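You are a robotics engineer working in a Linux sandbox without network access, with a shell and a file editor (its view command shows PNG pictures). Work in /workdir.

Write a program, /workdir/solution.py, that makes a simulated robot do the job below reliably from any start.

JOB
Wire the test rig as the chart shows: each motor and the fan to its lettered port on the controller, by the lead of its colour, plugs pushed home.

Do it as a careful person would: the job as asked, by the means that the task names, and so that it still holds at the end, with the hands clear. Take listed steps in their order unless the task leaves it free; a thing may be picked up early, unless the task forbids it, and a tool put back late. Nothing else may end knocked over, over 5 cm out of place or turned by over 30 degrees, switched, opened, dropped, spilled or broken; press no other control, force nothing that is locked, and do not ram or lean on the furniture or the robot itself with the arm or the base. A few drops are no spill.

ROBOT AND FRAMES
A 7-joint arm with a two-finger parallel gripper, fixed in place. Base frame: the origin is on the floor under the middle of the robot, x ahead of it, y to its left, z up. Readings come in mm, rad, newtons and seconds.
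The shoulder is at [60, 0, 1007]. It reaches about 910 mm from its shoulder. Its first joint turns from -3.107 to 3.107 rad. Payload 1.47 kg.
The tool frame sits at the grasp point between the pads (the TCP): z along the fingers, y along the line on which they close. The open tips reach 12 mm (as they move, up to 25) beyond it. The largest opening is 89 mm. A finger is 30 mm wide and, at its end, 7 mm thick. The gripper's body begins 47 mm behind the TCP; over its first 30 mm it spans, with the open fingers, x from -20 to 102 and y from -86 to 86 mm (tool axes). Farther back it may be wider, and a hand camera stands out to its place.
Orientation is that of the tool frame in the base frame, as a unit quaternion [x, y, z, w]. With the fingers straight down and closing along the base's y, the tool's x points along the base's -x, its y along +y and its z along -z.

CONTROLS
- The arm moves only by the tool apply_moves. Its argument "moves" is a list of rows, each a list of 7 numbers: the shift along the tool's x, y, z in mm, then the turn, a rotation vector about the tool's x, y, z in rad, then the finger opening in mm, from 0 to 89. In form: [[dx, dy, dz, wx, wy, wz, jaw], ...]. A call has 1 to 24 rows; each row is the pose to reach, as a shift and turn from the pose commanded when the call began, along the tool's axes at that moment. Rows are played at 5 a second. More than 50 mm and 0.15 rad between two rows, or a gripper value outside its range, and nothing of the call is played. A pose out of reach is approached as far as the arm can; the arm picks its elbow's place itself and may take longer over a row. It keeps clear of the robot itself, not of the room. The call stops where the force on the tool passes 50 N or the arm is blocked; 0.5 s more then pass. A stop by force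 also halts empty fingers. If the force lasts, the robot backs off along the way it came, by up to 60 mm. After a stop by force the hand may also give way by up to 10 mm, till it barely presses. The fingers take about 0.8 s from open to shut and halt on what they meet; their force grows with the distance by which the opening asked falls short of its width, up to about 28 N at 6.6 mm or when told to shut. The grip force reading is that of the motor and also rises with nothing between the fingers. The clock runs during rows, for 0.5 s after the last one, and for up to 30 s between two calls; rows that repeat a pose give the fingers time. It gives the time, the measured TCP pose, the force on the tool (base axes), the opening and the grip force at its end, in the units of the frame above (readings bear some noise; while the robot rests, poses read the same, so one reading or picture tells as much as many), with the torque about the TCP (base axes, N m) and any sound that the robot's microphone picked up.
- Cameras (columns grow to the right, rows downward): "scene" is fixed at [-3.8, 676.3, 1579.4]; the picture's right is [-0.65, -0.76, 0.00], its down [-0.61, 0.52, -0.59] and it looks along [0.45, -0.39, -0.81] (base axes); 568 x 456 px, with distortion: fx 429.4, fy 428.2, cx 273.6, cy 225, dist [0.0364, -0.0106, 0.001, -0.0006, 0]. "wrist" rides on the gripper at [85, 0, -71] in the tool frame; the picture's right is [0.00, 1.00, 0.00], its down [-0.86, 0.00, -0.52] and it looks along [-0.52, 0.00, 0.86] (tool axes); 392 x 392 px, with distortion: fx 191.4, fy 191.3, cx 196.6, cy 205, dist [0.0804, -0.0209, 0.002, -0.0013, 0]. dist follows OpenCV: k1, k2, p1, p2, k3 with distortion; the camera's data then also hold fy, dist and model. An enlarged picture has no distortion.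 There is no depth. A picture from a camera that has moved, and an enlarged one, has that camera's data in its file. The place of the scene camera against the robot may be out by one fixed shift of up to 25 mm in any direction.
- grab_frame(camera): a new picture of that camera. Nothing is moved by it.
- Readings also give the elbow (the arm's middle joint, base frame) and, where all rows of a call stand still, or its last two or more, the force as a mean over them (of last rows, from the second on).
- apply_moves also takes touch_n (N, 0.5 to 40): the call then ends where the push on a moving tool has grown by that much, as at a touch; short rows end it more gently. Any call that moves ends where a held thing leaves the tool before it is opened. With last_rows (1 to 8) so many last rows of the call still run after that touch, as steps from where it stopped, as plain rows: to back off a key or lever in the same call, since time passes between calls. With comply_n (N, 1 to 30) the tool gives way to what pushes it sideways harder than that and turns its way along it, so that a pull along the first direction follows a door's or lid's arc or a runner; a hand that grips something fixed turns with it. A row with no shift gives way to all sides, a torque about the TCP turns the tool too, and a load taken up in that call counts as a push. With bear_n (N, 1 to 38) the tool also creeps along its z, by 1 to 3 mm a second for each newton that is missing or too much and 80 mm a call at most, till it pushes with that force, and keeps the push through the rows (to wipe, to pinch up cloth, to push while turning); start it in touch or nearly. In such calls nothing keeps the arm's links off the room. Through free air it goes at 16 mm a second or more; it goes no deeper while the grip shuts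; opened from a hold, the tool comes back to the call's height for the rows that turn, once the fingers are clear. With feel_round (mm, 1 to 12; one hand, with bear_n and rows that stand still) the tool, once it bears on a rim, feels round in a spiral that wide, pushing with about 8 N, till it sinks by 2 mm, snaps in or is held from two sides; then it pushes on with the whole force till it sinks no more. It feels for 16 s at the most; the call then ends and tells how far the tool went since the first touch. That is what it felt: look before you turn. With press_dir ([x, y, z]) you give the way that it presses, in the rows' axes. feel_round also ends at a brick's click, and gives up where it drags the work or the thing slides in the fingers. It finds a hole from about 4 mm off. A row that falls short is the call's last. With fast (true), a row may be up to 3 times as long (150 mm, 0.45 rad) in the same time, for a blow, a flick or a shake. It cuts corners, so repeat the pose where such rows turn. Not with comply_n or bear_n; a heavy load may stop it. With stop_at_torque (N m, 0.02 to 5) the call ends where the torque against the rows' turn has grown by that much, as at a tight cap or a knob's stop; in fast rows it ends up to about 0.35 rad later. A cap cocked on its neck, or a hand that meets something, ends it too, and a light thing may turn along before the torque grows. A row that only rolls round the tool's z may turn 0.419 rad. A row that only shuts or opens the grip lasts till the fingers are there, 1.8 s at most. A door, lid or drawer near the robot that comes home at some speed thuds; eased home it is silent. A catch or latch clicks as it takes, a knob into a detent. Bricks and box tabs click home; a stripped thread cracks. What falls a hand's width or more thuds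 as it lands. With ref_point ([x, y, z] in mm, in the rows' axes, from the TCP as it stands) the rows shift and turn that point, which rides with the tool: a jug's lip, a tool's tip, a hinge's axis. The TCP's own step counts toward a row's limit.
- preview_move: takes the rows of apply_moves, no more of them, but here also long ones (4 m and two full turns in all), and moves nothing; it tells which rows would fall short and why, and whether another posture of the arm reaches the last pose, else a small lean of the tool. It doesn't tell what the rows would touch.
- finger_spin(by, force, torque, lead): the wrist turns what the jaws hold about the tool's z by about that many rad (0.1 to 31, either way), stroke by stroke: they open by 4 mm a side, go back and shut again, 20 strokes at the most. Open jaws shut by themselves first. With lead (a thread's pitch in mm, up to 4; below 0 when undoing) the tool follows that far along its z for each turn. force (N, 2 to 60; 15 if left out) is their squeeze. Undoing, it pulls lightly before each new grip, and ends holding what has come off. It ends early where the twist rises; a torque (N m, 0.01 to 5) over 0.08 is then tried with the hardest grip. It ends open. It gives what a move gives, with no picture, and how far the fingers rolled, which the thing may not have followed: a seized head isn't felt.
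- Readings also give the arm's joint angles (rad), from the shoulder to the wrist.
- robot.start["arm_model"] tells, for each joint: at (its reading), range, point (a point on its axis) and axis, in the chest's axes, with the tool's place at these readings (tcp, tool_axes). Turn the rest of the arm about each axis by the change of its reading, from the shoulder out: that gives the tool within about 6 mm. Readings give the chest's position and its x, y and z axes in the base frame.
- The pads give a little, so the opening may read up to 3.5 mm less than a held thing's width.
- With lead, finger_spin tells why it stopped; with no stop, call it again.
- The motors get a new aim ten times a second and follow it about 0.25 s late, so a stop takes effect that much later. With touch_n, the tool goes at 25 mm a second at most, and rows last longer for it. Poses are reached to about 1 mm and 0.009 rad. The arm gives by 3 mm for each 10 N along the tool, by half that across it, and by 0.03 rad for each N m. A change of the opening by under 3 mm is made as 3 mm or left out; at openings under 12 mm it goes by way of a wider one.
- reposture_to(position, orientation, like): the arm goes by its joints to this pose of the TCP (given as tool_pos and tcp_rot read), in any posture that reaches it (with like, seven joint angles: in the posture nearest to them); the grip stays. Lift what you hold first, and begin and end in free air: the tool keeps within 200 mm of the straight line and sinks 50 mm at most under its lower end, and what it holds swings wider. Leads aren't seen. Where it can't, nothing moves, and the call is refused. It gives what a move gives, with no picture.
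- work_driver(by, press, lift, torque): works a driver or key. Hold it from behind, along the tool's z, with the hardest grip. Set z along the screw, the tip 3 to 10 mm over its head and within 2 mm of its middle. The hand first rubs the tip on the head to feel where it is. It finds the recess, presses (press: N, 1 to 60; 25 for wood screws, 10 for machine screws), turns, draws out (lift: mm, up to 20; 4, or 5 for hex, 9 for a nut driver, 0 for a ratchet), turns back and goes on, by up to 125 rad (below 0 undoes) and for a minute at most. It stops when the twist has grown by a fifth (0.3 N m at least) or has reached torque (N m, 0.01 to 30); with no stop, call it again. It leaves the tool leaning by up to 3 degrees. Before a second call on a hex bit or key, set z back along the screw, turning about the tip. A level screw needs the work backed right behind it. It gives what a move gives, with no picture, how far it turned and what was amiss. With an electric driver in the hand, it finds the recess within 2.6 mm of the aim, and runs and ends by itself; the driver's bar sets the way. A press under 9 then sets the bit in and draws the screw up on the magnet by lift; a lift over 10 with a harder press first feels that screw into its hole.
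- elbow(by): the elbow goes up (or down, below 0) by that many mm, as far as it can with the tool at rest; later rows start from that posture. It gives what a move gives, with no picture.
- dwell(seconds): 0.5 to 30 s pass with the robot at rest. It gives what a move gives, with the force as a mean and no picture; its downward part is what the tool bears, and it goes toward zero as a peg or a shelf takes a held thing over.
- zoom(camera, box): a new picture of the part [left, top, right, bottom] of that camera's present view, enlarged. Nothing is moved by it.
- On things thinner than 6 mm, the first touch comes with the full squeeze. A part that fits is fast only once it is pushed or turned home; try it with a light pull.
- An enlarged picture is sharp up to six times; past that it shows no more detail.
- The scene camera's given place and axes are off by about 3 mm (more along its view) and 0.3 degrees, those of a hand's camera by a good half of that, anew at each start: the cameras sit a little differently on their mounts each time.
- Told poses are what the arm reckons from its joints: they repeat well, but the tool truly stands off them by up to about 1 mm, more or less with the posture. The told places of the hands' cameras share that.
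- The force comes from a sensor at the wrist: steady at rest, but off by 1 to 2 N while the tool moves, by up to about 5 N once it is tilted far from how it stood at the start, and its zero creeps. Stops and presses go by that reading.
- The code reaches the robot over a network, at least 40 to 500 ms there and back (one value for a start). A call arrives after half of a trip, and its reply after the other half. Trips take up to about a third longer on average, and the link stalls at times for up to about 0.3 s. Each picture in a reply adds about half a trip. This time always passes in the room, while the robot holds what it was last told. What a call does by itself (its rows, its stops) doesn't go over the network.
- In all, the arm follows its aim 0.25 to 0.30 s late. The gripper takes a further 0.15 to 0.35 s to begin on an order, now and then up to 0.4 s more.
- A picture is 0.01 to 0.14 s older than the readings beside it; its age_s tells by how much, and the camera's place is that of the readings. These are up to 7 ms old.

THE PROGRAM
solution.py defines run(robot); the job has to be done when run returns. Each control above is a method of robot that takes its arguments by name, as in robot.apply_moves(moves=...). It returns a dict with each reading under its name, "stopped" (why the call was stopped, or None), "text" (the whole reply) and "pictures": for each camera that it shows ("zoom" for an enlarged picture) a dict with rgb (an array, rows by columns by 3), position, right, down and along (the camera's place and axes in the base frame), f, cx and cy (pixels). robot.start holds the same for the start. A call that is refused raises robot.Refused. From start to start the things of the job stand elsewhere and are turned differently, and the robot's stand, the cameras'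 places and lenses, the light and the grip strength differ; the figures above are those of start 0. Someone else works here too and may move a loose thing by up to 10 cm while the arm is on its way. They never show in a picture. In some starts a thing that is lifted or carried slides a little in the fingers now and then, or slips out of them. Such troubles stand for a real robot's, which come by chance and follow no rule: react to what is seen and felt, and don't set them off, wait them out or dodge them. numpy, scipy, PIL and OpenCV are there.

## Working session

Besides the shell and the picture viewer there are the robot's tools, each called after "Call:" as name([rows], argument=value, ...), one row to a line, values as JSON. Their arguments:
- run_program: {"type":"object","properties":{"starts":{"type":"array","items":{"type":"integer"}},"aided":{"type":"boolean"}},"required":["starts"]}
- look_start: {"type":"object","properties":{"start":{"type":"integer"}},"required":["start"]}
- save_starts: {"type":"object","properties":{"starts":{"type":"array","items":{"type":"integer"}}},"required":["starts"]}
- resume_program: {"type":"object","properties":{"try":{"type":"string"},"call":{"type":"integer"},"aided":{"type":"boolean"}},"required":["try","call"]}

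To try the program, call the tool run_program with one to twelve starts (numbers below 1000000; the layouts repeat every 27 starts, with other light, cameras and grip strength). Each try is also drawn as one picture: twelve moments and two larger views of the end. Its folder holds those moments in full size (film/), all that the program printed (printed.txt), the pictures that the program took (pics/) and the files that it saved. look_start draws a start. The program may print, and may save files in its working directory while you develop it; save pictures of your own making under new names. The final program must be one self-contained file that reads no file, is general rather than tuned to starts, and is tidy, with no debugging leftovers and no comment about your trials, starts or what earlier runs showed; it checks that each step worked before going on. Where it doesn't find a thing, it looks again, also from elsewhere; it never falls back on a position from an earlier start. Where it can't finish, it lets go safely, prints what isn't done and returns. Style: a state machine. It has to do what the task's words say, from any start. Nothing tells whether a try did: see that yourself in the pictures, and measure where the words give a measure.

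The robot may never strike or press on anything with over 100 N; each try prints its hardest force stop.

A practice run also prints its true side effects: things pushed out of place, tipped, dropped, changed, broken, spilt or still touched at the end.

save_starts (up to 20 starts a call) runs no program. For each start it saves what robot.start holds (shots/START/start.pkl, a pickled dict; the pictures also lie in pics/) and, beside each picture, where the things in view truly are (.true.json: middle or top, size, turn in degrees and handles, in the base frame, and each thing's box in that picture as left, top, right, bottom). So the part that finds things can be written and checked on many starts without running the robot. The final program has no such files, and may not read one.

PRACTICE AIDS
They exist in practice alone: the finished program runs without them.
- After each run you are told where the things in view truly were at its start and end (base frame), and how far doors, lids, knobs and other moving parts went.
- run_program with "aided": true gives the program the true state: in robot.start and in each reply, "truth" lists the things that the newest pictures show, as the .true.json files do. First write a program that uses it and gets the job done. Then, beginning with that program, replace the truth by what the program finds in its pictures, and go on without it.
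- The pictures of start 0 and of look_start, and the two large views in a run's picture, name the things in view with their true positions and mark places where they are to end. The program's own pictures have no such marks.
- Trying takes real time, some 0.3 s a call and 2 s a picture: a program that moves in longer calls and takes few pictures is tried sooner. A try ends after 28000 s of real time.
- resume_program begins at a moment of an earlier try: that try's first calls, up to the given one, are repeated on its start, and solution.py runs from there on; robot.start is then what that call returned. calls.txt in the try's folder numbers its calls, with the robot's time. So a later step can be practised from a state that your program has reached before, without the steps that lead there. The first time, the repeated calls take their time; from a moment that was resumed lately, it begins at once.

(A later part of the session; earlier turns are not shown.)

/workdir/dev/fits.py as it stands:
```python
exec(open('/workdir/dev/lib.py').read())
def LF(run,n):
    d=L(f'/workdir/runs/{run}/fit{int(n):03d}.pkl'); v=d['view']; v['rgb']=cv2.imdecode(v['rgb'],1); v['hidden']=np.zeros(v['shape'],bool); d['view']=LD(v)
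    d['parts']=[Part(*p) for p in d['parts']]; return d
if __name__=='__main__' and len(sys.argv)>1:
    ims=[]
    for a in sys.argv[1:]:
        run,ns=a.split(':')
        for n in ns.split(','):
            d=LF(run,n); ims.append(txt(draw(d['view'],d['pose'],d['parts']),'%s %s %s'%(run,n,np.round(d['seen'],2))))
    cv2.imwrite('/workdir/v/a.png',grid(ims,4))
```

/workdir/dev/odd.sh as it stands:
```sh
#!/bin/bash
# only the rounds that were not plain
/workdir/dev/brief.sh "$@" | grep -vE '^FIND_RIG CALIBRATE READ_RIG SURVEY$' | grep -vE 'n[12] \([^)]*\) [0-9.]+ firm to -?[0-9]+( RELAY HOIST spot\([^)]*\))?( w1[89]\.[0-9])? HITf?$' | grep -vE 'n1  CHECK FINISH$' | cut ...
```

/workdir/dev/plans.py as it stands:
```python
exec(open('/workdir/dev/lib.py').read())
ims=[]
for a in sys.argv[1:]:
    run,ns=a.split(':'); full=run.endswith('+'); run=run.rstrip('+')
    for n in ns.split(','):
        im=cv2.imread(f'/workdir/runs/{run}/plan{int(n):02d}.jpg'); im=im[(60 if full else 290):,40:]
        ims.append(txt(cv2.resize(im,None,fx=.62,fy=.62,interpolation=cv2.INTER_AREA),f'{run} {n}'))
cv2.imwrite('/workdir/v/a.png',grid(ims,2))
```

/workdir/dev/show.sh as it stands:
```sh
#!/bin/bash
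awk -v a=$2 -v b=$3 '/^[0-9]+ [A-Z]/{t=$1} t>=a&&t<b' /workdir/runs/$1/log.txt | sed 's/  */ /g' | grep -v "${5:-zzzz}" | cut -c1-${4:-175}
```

```bash
cd /workdir; W=300 dev/odd.sh $(ls runs | grep ^049) | sed -E 's/ \[fit[0-9]+ seat 0\.7[0-9]\]//g' | grep -vE 'firm to -?[0-9]+( RELAY HOIST spot\([^)]*\))? HITf?$|CHECK FINISH$'; cat runs/049_start*/printed.txt
```

```text
== 049_start107
== 049_start108
387 06 red n1 (-394 -98 h174) 0.0 firm to -274 w12.1 PUT_DOWN
418 07 red n1 (-368 -78 h162) 0.0 firm to -274 [fit040 held 0.66] <'the plug does not show between the fingers')> RECOVER PUT_DOWN
485 09 yellow n2 (278 130 h-0) 1.9 firm to 275 RELAY HOIST spot(360 -100) MISSf aim 0.5 felt err [ -1.3 -13.9   0.9] F [-0. -1. -1.] [(14, 8.8), (3, 6.4), (3, 7.7), (1, 13.9), 't11'] HIT
603 10 yellow n1 (372 -102 h12) 0.0 firm to 275 w12.1 PUT_DOWN
== 049_start109
== 049_start110
222 03 green n2 (-78 -124 h-0) 4.1 firm to -80 PUT_DOWN
418 07 red n1 (170 -110 h-0) 0.8 firm to 40 MISS aim 0.5  err [ -1.2 -14.9   0.1] F [ 1.  1. -0.] [(5, 5.9), (10, 5.6), (14, 5.4), (19, 5.2), (21, 4.4), (23, 2.9), (-1, 14.9), 't12'] HIT
772 11 white n1 (422 -116 h18) 0.0 firm to 364 w12.0 PUT_DOWN
808 12 white n1 (436 -96 h6) 4.0 firm to 364 w12.0 PUT_DOWN
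== 049_start111
314 06 red n1 (160 -78 h6) 0.0 firm to 39 PUT_DOWN
388 08 yellow n2 (-152 100 h-174) 7.0 weak to -39 RELAY HOIST [fit046 held 0.75] spot(360 -100) PUT_DOWN
481 09 yellow n2 (-54 -102 h162) 0.4 firm to -39 [fit050 held 0.74] HIT
== 049_start112
174 04 red n1 (126 -52 h0) 6.4 weak to 39 PUT_DOWN
322 08 yellow n2 (-234 132 h180) 5.4 firm to -40 RELAY HOIST spot(360 -100) PUT_DOWN
416 09 yellow n2 (-48 -98 h156) 2.4 firm to -40 PUT_DOWN
449 10 yellow n2 (-38 -100 h162) 0.0 firm to -40 PUT_DOWN
563 13 white n2 (-388 122 h-168) 9.0 weak to 0 RELAY w18.8 HOIST spot(430 -100) PUT_DOWN
== 049_start113
190 04 green n1 (-58 -146 h-6) 5.2 firm to -79 PUT_DOWN
346 08 yellow n2 (328 162 h6) 0.4 firm to 275 RELAY HOIST spot(360 -100) MISS aim 0.5  err [  0.2 -13.8   2.2] F [ 0.  1. -0.] [(5, 5.8), (8, 4.8), (11, 4.1), (15, 3.5), (20, 3.1), (23, 2.9), (-1, 13.8), 't9'] HIT
467 09 yellow n1 (378 -90 h12) 0.0 firm to 275 HITf [fit053 seat 0.68]
== 049_start114
442 07 yellow n2 (298 176 h6) 0.6 firm to 275 RELAY HOIST [fit042 held 0.64] spot(360 -100) [fit043 held 0.76] PUT_DOWN
560 08 yellow n2 (-44 -100 h144) 1.5 firm to -40 HITf aim 0.5 felt err [ 0.3 -5.2  0.5] F [-0. 20. -9.] [(7, 7.7), (1, 0.9), (1, 2.0), (7, 1.9), (10, 1.8), (15, 1.6), (19, 1.4), (23, 1.1), (-20, 5.2), 't18'] [fit049 seat 0.00] [fit050 seat 0.00] [fit051 seat 0.00]
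665 10 yellow n1 (-74 -40 h114) 4.9 firm to -40 w12.0 <'the fingers did not close on the plug alone')> RECOVER LET_GO
690 11 yellow n1 (-76 -42 h114) 9.5 firm to -40 w12.0 <'the fingers did not close on the plug alone')> RECOVER LET_GO
711 12 yellow n1 (-78 -42 h114) 15.5 firm to -40 w12.0 <'the fingers did not close on the plug alone')> RECOVER LET_GO
732 13 yellow n0  UNPLUG <764.2 ['heard: pop']> HOIST spot(300 -100) HITf
998 16 white n1 (436 -134 h42) 0.0 firm to 365 w12.0 PUT_DOWN
== 049_start115
163 03 blue n2 (-28 -166 h-168) 0.2 firm to 80 PUT_DOWN
340 07 red n1 (140 -54 h-0) 1.5 firm to 39 PUT_DOWN
384 08 red n1 (80 -100 h90) 1.2 firm to 39 <'the plug is not where it was')> RECOVER LET_GO
401 09 red n1 (78 -100 h96) 6.2 firm to 39 <'the plug is not where it was')> RECOVER LET_GO
419 10 red n1 (76 -100 h102) 9.6 firm to 39 <'the plug is not where it was')> RECOVER LET_GO
436 11 red n1  UNPLUG <452.2 ['heard: pop']> HOIST spot(-360 -100) HIT
526 12 red n1 (-320 -122 h96) 0.7 firm to -275 <'the plug is not where it was')> RECOVER LET_GO
550 13 red n1 (-318 -124 h96) 4.0 firm to -275 <'the plug is not where it was')> RECOVER LET_GO
833 17 white n1 (384 -120 h30) 0.0 firm to 364 [fit076 held 0.74] PUT_DOWN
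917 19 red n1 (-318 -124 h96) 8.0 firm to -275 <'the plug is not where it was')> RECOVER LET_GO
941 20 red n1  UNPLUG <956.8 ['heard: pop']> HOIST spot(130 -90) HIT
1031 21 red n0  UNPLUG <1064.4 ['heard: pop']> HOIST [fit093 held 0.77] spot(-290 -100) HIT
1137 22 red n1 (-290 -114 h84) 0.0 firm to -275 <'the plug is not where it was')> RECOVER LET_GO
1167 23 red n1 (-292 -114 h90) 4.0 firm to -275 <'the plug is not where it was')> RECOVER LET_GO
1197 24 red n1 (-292 -110 h84) 8.0 firm to -275 w11.9 <1226.2 stopped in row 2: the held thing left the tool; the commanded pose is now> <'stopped in row 2: the held thing left the tool; the commanded pose is now the m> RECOVER LET_GO
1230 25 red n1 (-292 -146 h96) 0.0 firm to -275 <'the plug is not where it was')> RECOVER LET_GO
1251 26 red n1 (-294 -146 h96) 4.0 firm to -275 w12.5 PUT_DOWN
1292 27 red n1 (-358 -82 h120) 1.8 firm to -275 PUT_DOWN
1336 28 red n1 (-378 -96 h156) 6.2 firm to -275 MISSf aim 0.5 felt err [  0.6 -14.7   1.3] F [-0. -0. -1.] [(8, 7.2), (12, 6.7), (2, 2.3), (3, 3.9), (8, 3.7), (12, 3.6), (18, 3.4), (21, 3.0), (24, 2.8), (0, 14.7), 't26'] MISSf aim 2.5 felt err [ -0.3 -14.7   1.6] F [-0. -0. -1.] [(10, 8.7), (2, 1.8)
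== 049_start116
264 06 red n1 (160 -74 h6) 0.0 firm to 39 w19.2 PUT_DOWN
342 08 yellow n2 (-150 102 h-174) 6.0 weak to -40 RELAY HOIST spot(360 -100) PUT_DOWN
437 09 yellow n2 (-46 -104 h162) 0.0 firm to -40 PUT_DOWN
653 13 white n1 (396 -124 h24) 0.0 firm to 365 [fit072 held 0.69] HIT
== 049_start117
222 04 red n1 (-334 -20 h168) 1.9 firm to -275 UNHOOK HIT
270 05 blue n2 (106 -44 h-174) 1.5 firm to 80 PUT_DOWN
575 09 yellow n1 (384 -110 h18) 0.0 firm to 275 w12.0 PUT_DOWN
== 049_start158
90 01 green n2 (-128 -38 h18) 3.9 firm to -80 MISSf aim 0.5 felt err [  0.5 -16.8  -0.9] F [ 0.  0. -0.] [(7, 6.8), (12, 6.5), (-4, 0.7), (-3, 1.5), (0, 1.4), (7, 1.3), (13, 1.2), (17, 1.1), (20, 0.8), (23, 0.5), (0, 16.8), 't32'] MISSf aim 2.5 felt err [  0.7 -14.8  -0.6] F [-0.  0. -0.] [(9, 8.2),
192 02 green n1 (-372 -114 h-174) 9.8 weak to -189 [fit011 held 0.74] PUT_DOWN
233 03 green n1 (-394 -78 h180) 6.0 weak to -189 PUT_DOWN
793 11 white n2 (-226 222 h-174) 1.5 firm to 0 SNAG DRAW_CLEAR
846 12 white n3  PUSH_BACK
878 14 white n2 (-212 242 h168) 1.5 firm to 0 TUG TUG <930.8 [14.1 10.5 -7. ]> PUT_DOWN
942 15 white n3  PUSH_BACK
```

```bash
cd /workdir; dev/show.sh 049_start115 1251 1460 330 | grep -v "look"; ls runs/049_start115 | grep fit | tail -3
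```

```text
1251 CHOOSE red
 plan26 red ['(-294.0 -146.0 6.0 h96 u0 r0)'] take (-294.0 -146.0 6.0 h96 u0 r0) cost 4.0 firm to -275 
1254 PICK red
 width 12.5 tool (-291.2 -162.1 28.7 h100 u22 r-180)
 fit115 held 0.96 (-294.9 -146.9 69.9 h99 u17 r92) moved [ 2.6 -0.8 0.7] intool [15.2 0.7 26.4] pitch 5.4 roll -84.3
1279 INSERT red
1279 PUT_DOWN red
1292 CHOOSE red
 plan27 red ['(-358.0 -82.0 6.0 h120 u0 r0)'] take (-358.0 -82.0 6.0 h120 u0 r0) cost 1.8 firm to -275 
1296 PICK red
 width 18.0 tool (-347.2 -72.4 33.4 h-67 u-10 r155)
 fit120 held 0.86 (-348.7 -80.5 67.8 h117 u-1 r25) moved [ 0. 1. -0.7] intool [ 5.7 1.1 27. ] pitch 168.8 roll 0.2
1326 INSERT red
1326 PUT_DOWN red
1336 CHOOSE red
 plan28 red ['(-378.0 -96.0 6.0 h156 u0 r0)'] take (-378.0 -96.0 6.0 h156 u0 r0) cost 6.2 firm to -275 
1340 PICK red
 width 18.3 tool (-361.4 -99.5 30.9 h152 u17 r-172)
 fit124 held 1.00 (-371.5 -95.2 68.9 h152 u14 r14) moved [ 0. -0.2 -0.1] intool [ 8.8 0.2 25.7] pitch 3.0 roll -6.3
1362 INSERT red
 fit125 held 0.94 (-274.3 -50.8 69.5 h90 u-0 r0) moved [-0.1 0.1 -0.1] intool [ 8.7 0.1 25.8] pitch 3.0 roll -6.4
 PUSH MISS False red socket [-275. 0.1 39.6] aim 0.5 felt err [ 0.6 -14.7 1.3] F [-0. -0. -1.] [(8, 7.2), (12, 6.7), (2, 2.3), (3, 3.9), (8, 3.7), (12, 3.6), (18, 3.4), (21, 3.0), (24, 2.8), (0, 14.7), 't26']
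 fit126 held 0.94 (-274.7 -52.0 69.1 h90 u-3 r-0) moved [-0.1 -0.1 -0.2] intool [ 8.5 0.1 26. ] pitch 5.3 roll -6.0
 PUSH MISS False red socket [-275. 0.1 39.6] aim 2.5 felt err [ -0.3 -14.7 1.6] F [-0. -0. -1.] [(10, 8.7), (2, 1.8), (1, 3.8), (7, 3.7), (12, 3.6), (16, 3.3), (20, 3.1), (25, 2.8), (0, 14.7), 't16']
 fit127 held 0.95 (-274.9 -51.7 68.6 h90 u-3 r-0) moved [-0.2 -0. -0.3] intool [ 8.4 0.1 26.3] pitch 8.4 roll -5.6
 PUSH HIT True red socket [-275. 0.1 39.6] aim -1.5 err [-0.2 0.6 0.2] F [ -1. -12. 2.] [(8, 6.8), (9, 5.0), (11, 4.2), (14, 3.7), (12, -0.6), 't7']
1418 RELEASE red
 fit128 seat 0.95 (-275.0 -11.7 40.2 h90 u-0 r-0) moved [ 2.8 -0. 0.6] intool [93.5 1. 93.7] pitch 22.0 roll -0.1
1423 CHOOSE red
 plan29 red ['(-378.0 -96.0 6.0 h156 u0 r0)']
1423 CHECK red
 fit129 seat 0.92 (-274.9 -11.9 40.1 h90 u-0 r-0) moved [ 2.5 -0.1 0.4] intool [92.7 -0.1 91.4] pitch 22.1 roll -0.1
 fit130 seat 0.98 (-190.0 -11.8 39.8 h89 u0 r0) moved [2.8 0.1 0.5] intool [96.2 1. 97.6] pitch 16.8 roll 0.1
 fit131 seat 0.73 (-79.6 -12.3 40.2 h90 u-0 r-0) moved [ 2.5 -0.5 0.5] intool [92. 1.7 91.9] pitch 22.1 roll -0.2
 fit132 seat 0.90 (-39.8 -12.3 39.7 h91 u-0 r-0) moved [ 1.9 -0.2 0.4] intool [92.9 2.1 92.4] pitch 22.1 roll -0.4
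 fit133 seat 0.90 (-0.3 -11.8 40.1 h90 u-0 r0) moved [2.7 0.4 0.7] intool [92.8 0.9 91.5] pitch 22.2 roll -0.1
 fit134 seat 0.85 (39.0 -12.3 40.1 h88 u-0 r-0) moved [2.2 0.8 0.5] intool [92.9 0.7 91.8] pitch 21.8 roll 1.1
 fit135 seat 0.82 (79.1 -12.1 39.1 h87 u0 r0) moved [2.3 1.1 0.5] intool [92.3 -0.5 91.8] pitch 22.1 roll 0.7
 fit136 seat 0.92 (189.6 -11.8 40.4 h90 u-0 r-0) moved [3. 0.5 0.6] intool [94.5 0.7 91.7] pitch 21.8 roll -0.2
 fit137 seat 0.93 (274.5 -11.3 40.0 h89 u-0 r-0) moved [2.9 0.3 0.6] intool [92.5 2.2 92.2] pitch 22.3 roll 0.2
 fit138 seat 0.90 (364.7 -12.4 40.5 h90 u-0 r0) moved [2.2 0.2 0.4] intool [92.3 0.9 92.1] pitch 21.9 roll -0.2
1447 FINISH white
fit136.pkl
fit137.pkl
fit138.pkl
```

```bash
cd /workdir; dev/show.sh 049_start115 340 440 220; dev/show.sh 049_start115 526 570 220
```

```text
340 CHOOSE red
 plan07 red ['(140.0 -54.0 6.0 h-0 u0 r0)'] take (140.0 -54.0 6.0 h-0 u0 r0) cost 1.5 firm to 39 
347 PICK red
 fit034 look 0.99 (139.7 -55.0 5.3 h-2 u1 r0) moved [-0.3 -1. -0.7] intool [ 2.5 9.9 112.8] pitch 3.0 roll 5.3
 fit035 look 0.96 (139.5 -54.9 4.9 h-2 u0 r2) moved [-0.2 0.1 -0.4] intool [ 6.7 0.8 58.6] pitch 4.1 roll 3.3
 fit036 look 0.98 (139.6 -55.1 4.7 h-2 u0 r0) moved [ 0.1 -0.1 -0.2] intool [ 8.9 0.7 24. ] pitch 4.1 roll 4.8
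 width 18.3 tool (128.8 -55.9 27.9 h-3 u5 r-175)
 fit037 held 0.90 (138.6 -58.1 64.9 h-2 u0 r-0) moved [-0.2 -0.7 -0.1] intool [ 8.7 0.8 24.1] pitch 4.3 roll 5.2
366 INSERT red
 fit038 held 0.87 (39.2 -50.9 68.8 h90 u25 r-6) moved [ 1.6 -0.3 -0.8] intool [10.3 1.1 25. ] pitch -20.1 roll 10.6
371 PUT_DOWN red
384 CHOOSE red
 plan08 red ['(80.0 -100.0 6.0 h90 u0 r0)'] take (80.0 -100.0 6.0 h90 u0 r0) cost 1.2 firm to 39 
388 PICK red
 fit039 look 0.45 (77.5 -103.9 20.3 h83 u2 r-32) moved [-3.9 2.5 14.3] intool [ 0.5 -4.5 96.9] pitch 2.3 roll 31.8
 SETBACK Setback('the plug is not where it was') 
394 RECOVER red
394 LET_GO red
401 CHOOSE red
 plan09 red ['(78.0 -100.0 6.0 h96 u0 r0)'] take (78.0 -100.0 6.0 h96 u0 r0) cost 6.2 firm to 39 
405 PICK red
 fit040 look 0.49 (80.8 -100.4 27.1 h84 u-14 r91) moved [-0.7 -2.7 21.1] intool [ 4.9 4.4 87.9] pitch 17.7 roll -72.7
 SETBACK Setback('the plug is not where it was') 
412 RECOVER red
412 LET_GO red
419 CHOOSE red
 plan10 red ['(76.0 -100.0 6.0 h102 u0 r0)'] take (76.0 -100.0 6.0 h102 u0 r0) cost 9.6 firm to 39 
422 PICK red
 fit041 look 0.43 (78.3 -103.4 21.7 h88 u5 r-44) moved [-3.8 -1.5 15.7] intool [ 1.1 0.7 95.5] pitch -0.6 roll 44.5
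 SETBACK Setback('the plug is not where it was') 
429 RECOVER red
429 LET_GO red
436 CHOOSE red
 plan11 red ['(80.0 -100.0 6.0 h90 u0 r0)']
526 CHOOSE red
 plan12 red ['(-320.0 -122.0 6.0 h96 u0 r0)'] take (-320.0 -122.0 6.0 h96 u0 r0) cost 0.7 firm to -275 
530 PICK red
 fit047 look 0.98 (-320.2 -121.1 7.9 h98 u0 r90) moved [0.9 0.1 1.9] intool [ 4.7 -1.6 108.6] pitch 3.8 roll -86.2
 fit048 look 0.96 (-319.6 -121.5 7.1 h98 u0 r90) moved [-0.5 -0.8 0.6] intool [ 7.5 -0. 53.7] pitch 4.2 roll -85.8
 fit049 look 0.45 (-314.3 -121.1 7.9 h92 u20 r32) moved [-0.4 0.8 5.3] intool [ 8.7 5.2 22.7] pitch -15.8 roll -30.6
 SETBACK Setback('the plug is not where it was') 
545 RECOVER red
545 LET_GO red
550 CHOOSE red
 plan13 red ['(-318.0 -124.0 6.0 h96 u0 r0)'] take (-318.0 -124.0 6.0 h96 u0 r0) cost 4.0 firm to -275 
553 PICK red
 fit050 look 0.97 (-318.6 -122.2 7.6 h96 u0 r89) moved [1.9 0.4 1.6] intool [ 4.6 -2.7 108.3] pitch 3.9 roll -86.0
 fit051 look 0.98 (-318.5 -122.4 7.4 h96 u-0 r89) moved [-0.2 -0.2 0.1] intool [ 7.8 0.2 54.4] pitch 4.2 roll -85.7
 fit052 look 0.41 (-314.4 -124.7 8.3 h113 u-6 r91) moved [-2.8 0.8 3.9] intool [ 6.1 4. 21.9] pitch 10.6 roll -79.7
 SETBACK Setback('the plug is not where it was') 
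568 RECOVER red
568 LET_GO red
```

```bash
cd /workdir; python3 dev/fits.py 049_start115:38,39,40,41,48,49,52,120,124,125,128,129; python3 dev/plans.py 049_start115:8,12 >/dev/null 2>&1; cp v/a.png v/b.png;  python3 dev/fits.py 049_start115:38,39,40,41,48,49,52,120,124,125,128,129
```

```text
(no output)
```

View /workdir/v/a.png

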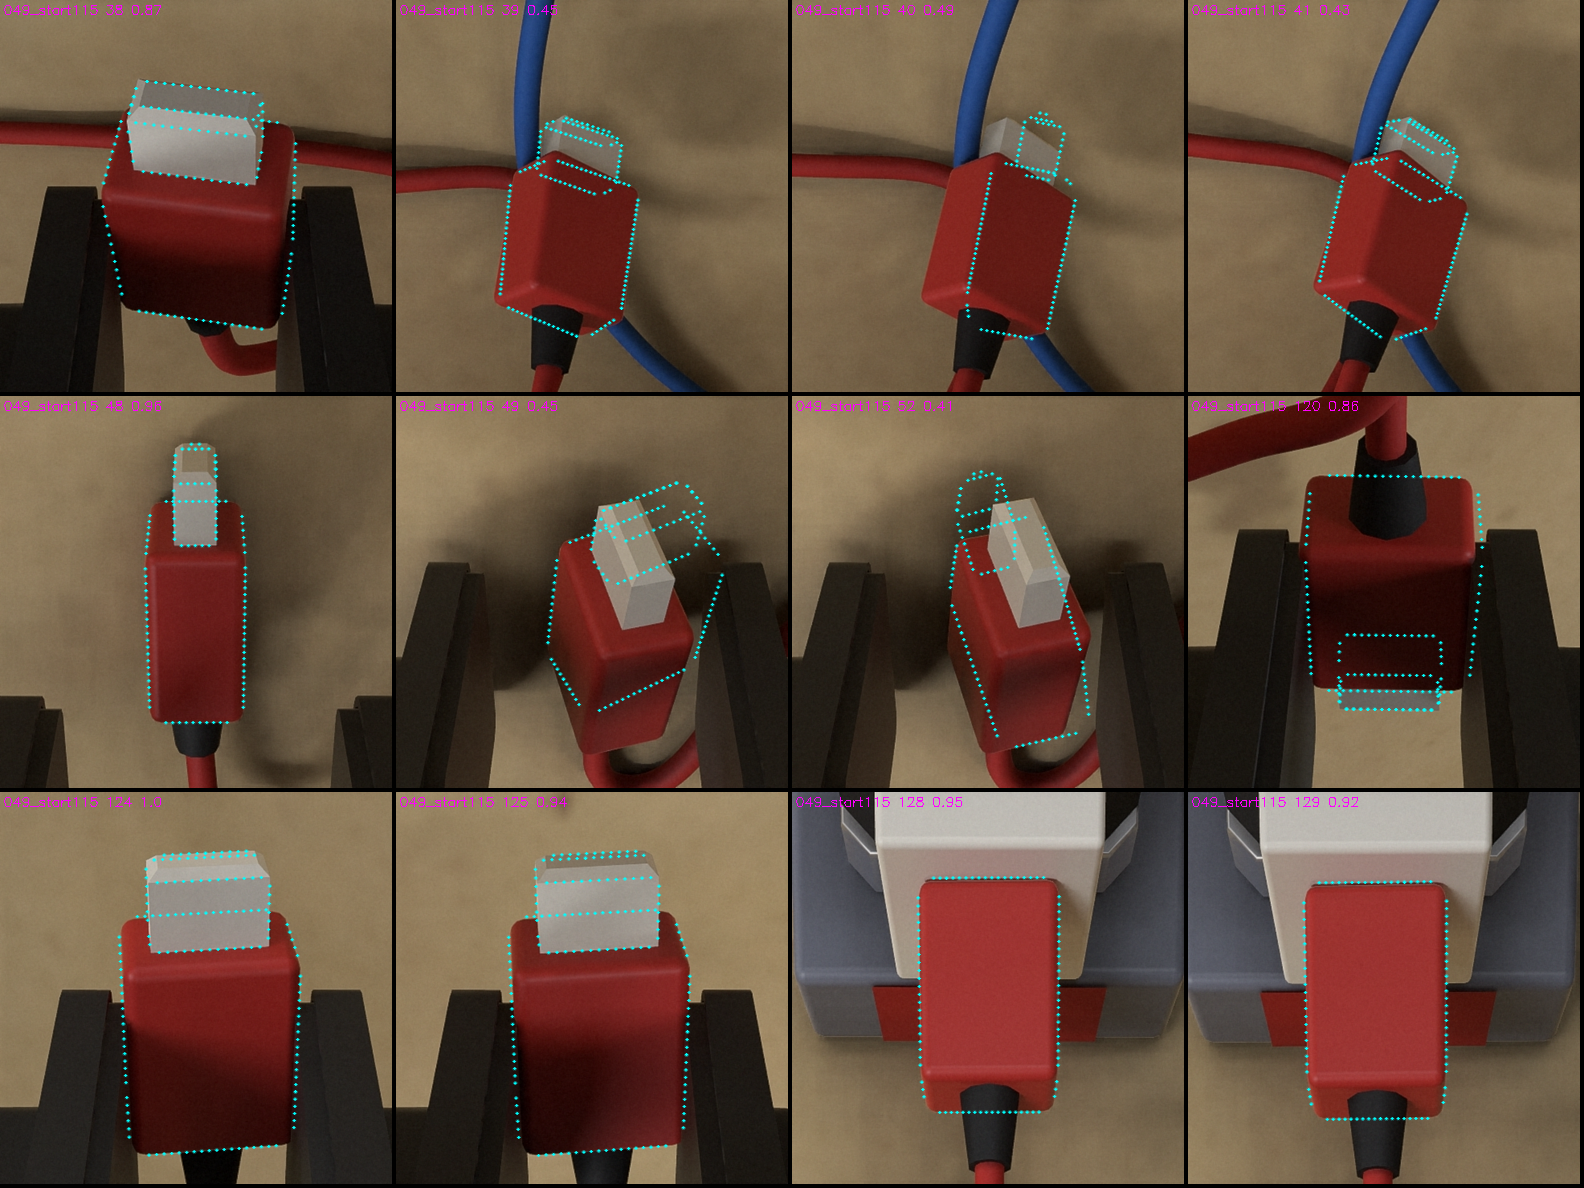

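```bash
cd /workdir; dev/show.sh 049_start114 560 712 300; dev/show.sh 049_start158 90 192 700 | grep -v look; python3 dev/fits.py 049_start114:47,48,49,52,53,54,55,56 049_start158:3,4,5,6
```

```text
560 CHOOSE yellow
 plan08 yellow ['(-44.0 -100.0 6.0 h144 u0 r0)', '(394.0 -84.0 6.0 h36 u0 r0)'] take (-44.0 -100.0 6.0 h144 u0 r0) cost 1.5 firm to -40 
571 PICK yellow
 fit044 look 0.91 (-43.2 -102.0 7.3 h151 u-10 r6) moved [-1.9 1.1 1.3] intool [ 3. -1.6 109.1] pitch 14.3 roll -6.8
 fit045 look 0.92 (-42.5 -102.5 7.7 h152 u-14 r-1) moved [-0.9 0.1 0.3] intool [ 9.1 1.1 54.9] pitch 7.5 roll 5.6
 fit046 look 0.83 (-42.3 -102.6 7.5 h152 u-20 r-1) moved [-0.1 0.1 -0.3] intool [ 6.8 -0.1 20.9] pitch 9.9 roll 6.0
 width 18.4 tool (-38.7 -102.3 29.2 h153 u-10 r-175)
 fit047 held 0.87 (-44.2 -99.5 67.7 h154 u-12 r2) moved [ 0.4 -0.8 0.1] intool [ 7.2 0.8 20.8] pitch 3.1 roll 3.3
588 INSERT yellow
 fit048 held 0.94 (-39.7 -50.7 69.6 h91 u-0 r-1) moved [ 0.1 -0.1 0.1] intool [ 7.3 0.8 20.7] pitch 3.3 roll 3.9
 PUSH HIT False yellow socket [-40.3 0.2 39.6] aim 0.5 felt err [ 0.3 -5.2 0.5] F [-0. 20. -9.] [(7, 7.7), (1, 0.9), (1, 2.0), (7, 1.9), (10, 1.8), (15, 1.6), (19, 1.4), (23, 1.1), (-20, 5.2), 't18']
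611 RELEASE yellow
 fit049 seat 0.00 (-40.5 -15.5 39.2 h90 u0 r-0) moved [-1.2 0.2 -0.4] intool [ 89.4 1.4 100.7] pitch 17.0 roll 0.4
 fit050 seat 0.00 (-41.1 -13.2 40.1 h90 u-0 r-0) moved [1.1 0.7 0.6] intool [ 90.5 -30. 100.7] pitch 17.0 roll -0.3
 fit051 seat 0.00 (-38.9 -14.8 39.7 h90 u0 r-0) moved [-0.5 -1.5 0.1] intool [ 93.5 32.8 119.9] pitch 14.2 roll 0.1
619 CHOOSE yellow
 plan09 yellow ['(384.0 -90.0 6.0 h18 u0 r0)', '(-74.0 -40.0 6.0 h108 u0 r0)'] take (384.0 -90.0 6.0 h18 u0 r0) cost 0.0 firm to 275 
629 PICK yellow
 fit052 look 1.00 (384.0 -90.0 5.7 h21 u1 r-1) moved [ 0. 0. -0.3] intool [ 3. 1.8 109.4] pitch 3.3 roll 0.3
 fit053 look 0.99 (384.0 -90.5 5.4 h21 u1 r-0) moved [-0.2 -0.4 -0.3] intool [ 7.6 0.9 56.6] pitch 3.7 roll 0.5
 fit054 look 1.00 (384.2 -90.3 5.8 h21 u1 r-0) moved [0.2 0.1 0.4] intool [ 9.1 0.2 21.7] pitch 3.9 roll -0.2
 width 18.0 tool (373.9 -94.0 26.7 h21 u5 r180)
 fit055 held 0.91 (383.3 -91.7 65.9 h22 u1 r0) moved [ 0. -0.6 -0.2] intool [ 9.1 0.6 21.8] pitch 3.8 roll -0.1
648 INSERT yellow
 fit056 held 0.98 (276.1 -52.7 70.0 h90 u-0 r-0) moved [-0. -0.1 -0. ] intool [ 9.1 0.7 21.9] pitch 4.0 roll 0.1
 PUSH HIT True yellow socket [275.2 -0.4 40.2] aim 0.5 err [0.4 1.2 0.3] F [ 1. -11. 0.] [(5, 6.4), (7, 5.6), (9, 4.3), (13, 3.4), (15, 3.0), (11, -1.2), 't8']
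660 RELEASE yellow
 fit057 seat 0.92 (275.5 -11.8 40.9 h90 u-0 r0) moved [ 3.1 -0.3 0.6] intool [91.9 1.6 96.2] pitch 22.1 roll -0.3
665 CHOOSE yellow
 plan10 yellow ['(-74.0 -40.0 6.0 h114 u0 r0)'] take (-74.0 -40.0 6.0 h114 u0 r0) cost 4.9 firm to -40 
672 PICK yellow
 width 12.0 tool (-67.0 -51.2 29.4 h113 u12 r-175)
 SETBACK Setback('the fingers did not close on the plug alone') 
685 RECOVER yellow
685 LET_GO yellow
690 CHOOSE yellow
 plan11 yellow ['(-76.0 -42.0 6.0 h114 u0 r0)'] take (-76.0 -42.0 6.0 h114 u0 r0) cost 9.5 firm to -40 
692 PICK yellow
 width 12.0 tool (-69.0 -53.5 29.5 h113 u12 r-175)
 SETBACK Setback('the fingers did not close on the plug alone') 
708 RECOVER yellow
708 LET_GO yellow
711 CHOOSE yellow
 plan12 yellow ['(-78.0 -42.0 6.0 h114 u0 r0)'] take (-78.0 -42.0 6.0 h114 u0 r0) cost 15.5 firm to -40 
90 CHOOSE 
 plan01 green ['(-474.0 -128.0 6.0 h-162 u0 r0)', '(-128.0 -38.0 6.0 h18 u0 r0)'] take (-128.0 -38.0 6.0 h18 u0 r0) cost 3.9 firm to -80 
90 PICK green
 width 18.4 tool (-135.7 -40.2 28.5 h15 u8 r175)
 fit003 held 0.89 (-128.9 -38.7 65.9 h15 u1 r1) moved [-0.8 0.8 0.1] intool [ 7.2 -0.8 24.4] pitch 7.3 roll -5.7
114 INSERT green
 fit004 held 0.98 (-79.8 -52.1 69.8 h89 u-0 r1) moved [-0.1 -0. -0.1] intool [ 7.1 -0.8 24.5] pitch 7.5 roll -6.3
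 PUSH MISS False green socket [-80.1 -0.1 40.2] aim 0.5 felt err [ 0.5 -16.8 -0.9] F [ 0. 0. -0.] [(7, 6.8), (12, 6.5), (-4, 0.7), (-3, 1.5), (0, 1.4), (7, 1.3), (13, 1.2), (17, 1.1), (20, 0.8), (23, 0.5), (0, 16.8), 't32']
 fit005 held 0.97 (-80.3 -50.9 68.5 h91 u-0 r-1) moved [ 2.7 0.1 -1.5] intool [ 9.6 -1. 26.3] pitch 7.8 roll -6.2
 PUSH MISS False green socket [-80.1 -0.1 40.2] aim 2.5 felt err [ 0.7 -14.8 -0.6] F [-0. 0. -0.] [(9, 8.2), (1, 1.6), (4, 3.6), (7, 3.5), (11, 3.2), (17, 3.0), (20, 2.7), (22, 1.8), (0, 14.8), 't25']
 fit006 held 0.95 (-79.9 -52.3 70.1 h90 u-2 r-1) moved [-0.8 -0.1 0.3] intool [ 8.9 -0.9 25.9] pitch 9.6 roll -4.8
 PUSH HIT True green socket [-80.1 -0.1 40.2] aim -1.5 err [-0.1 0.6 -0.3] F [ 0. -8. -1.] [(8, 6.5), (8, 5.5), (10, 4.4), (14, 3.3), (8, -0.6), 't8']
186 RELEASE green
 fit007 seat 0.82 (-80.1 -11.8 40.8 h90 u-0 r-0) moved [2.8 0. 0.6] intool [92.3 -0.5 91.3] pitch 22.3 roll -0.0
```

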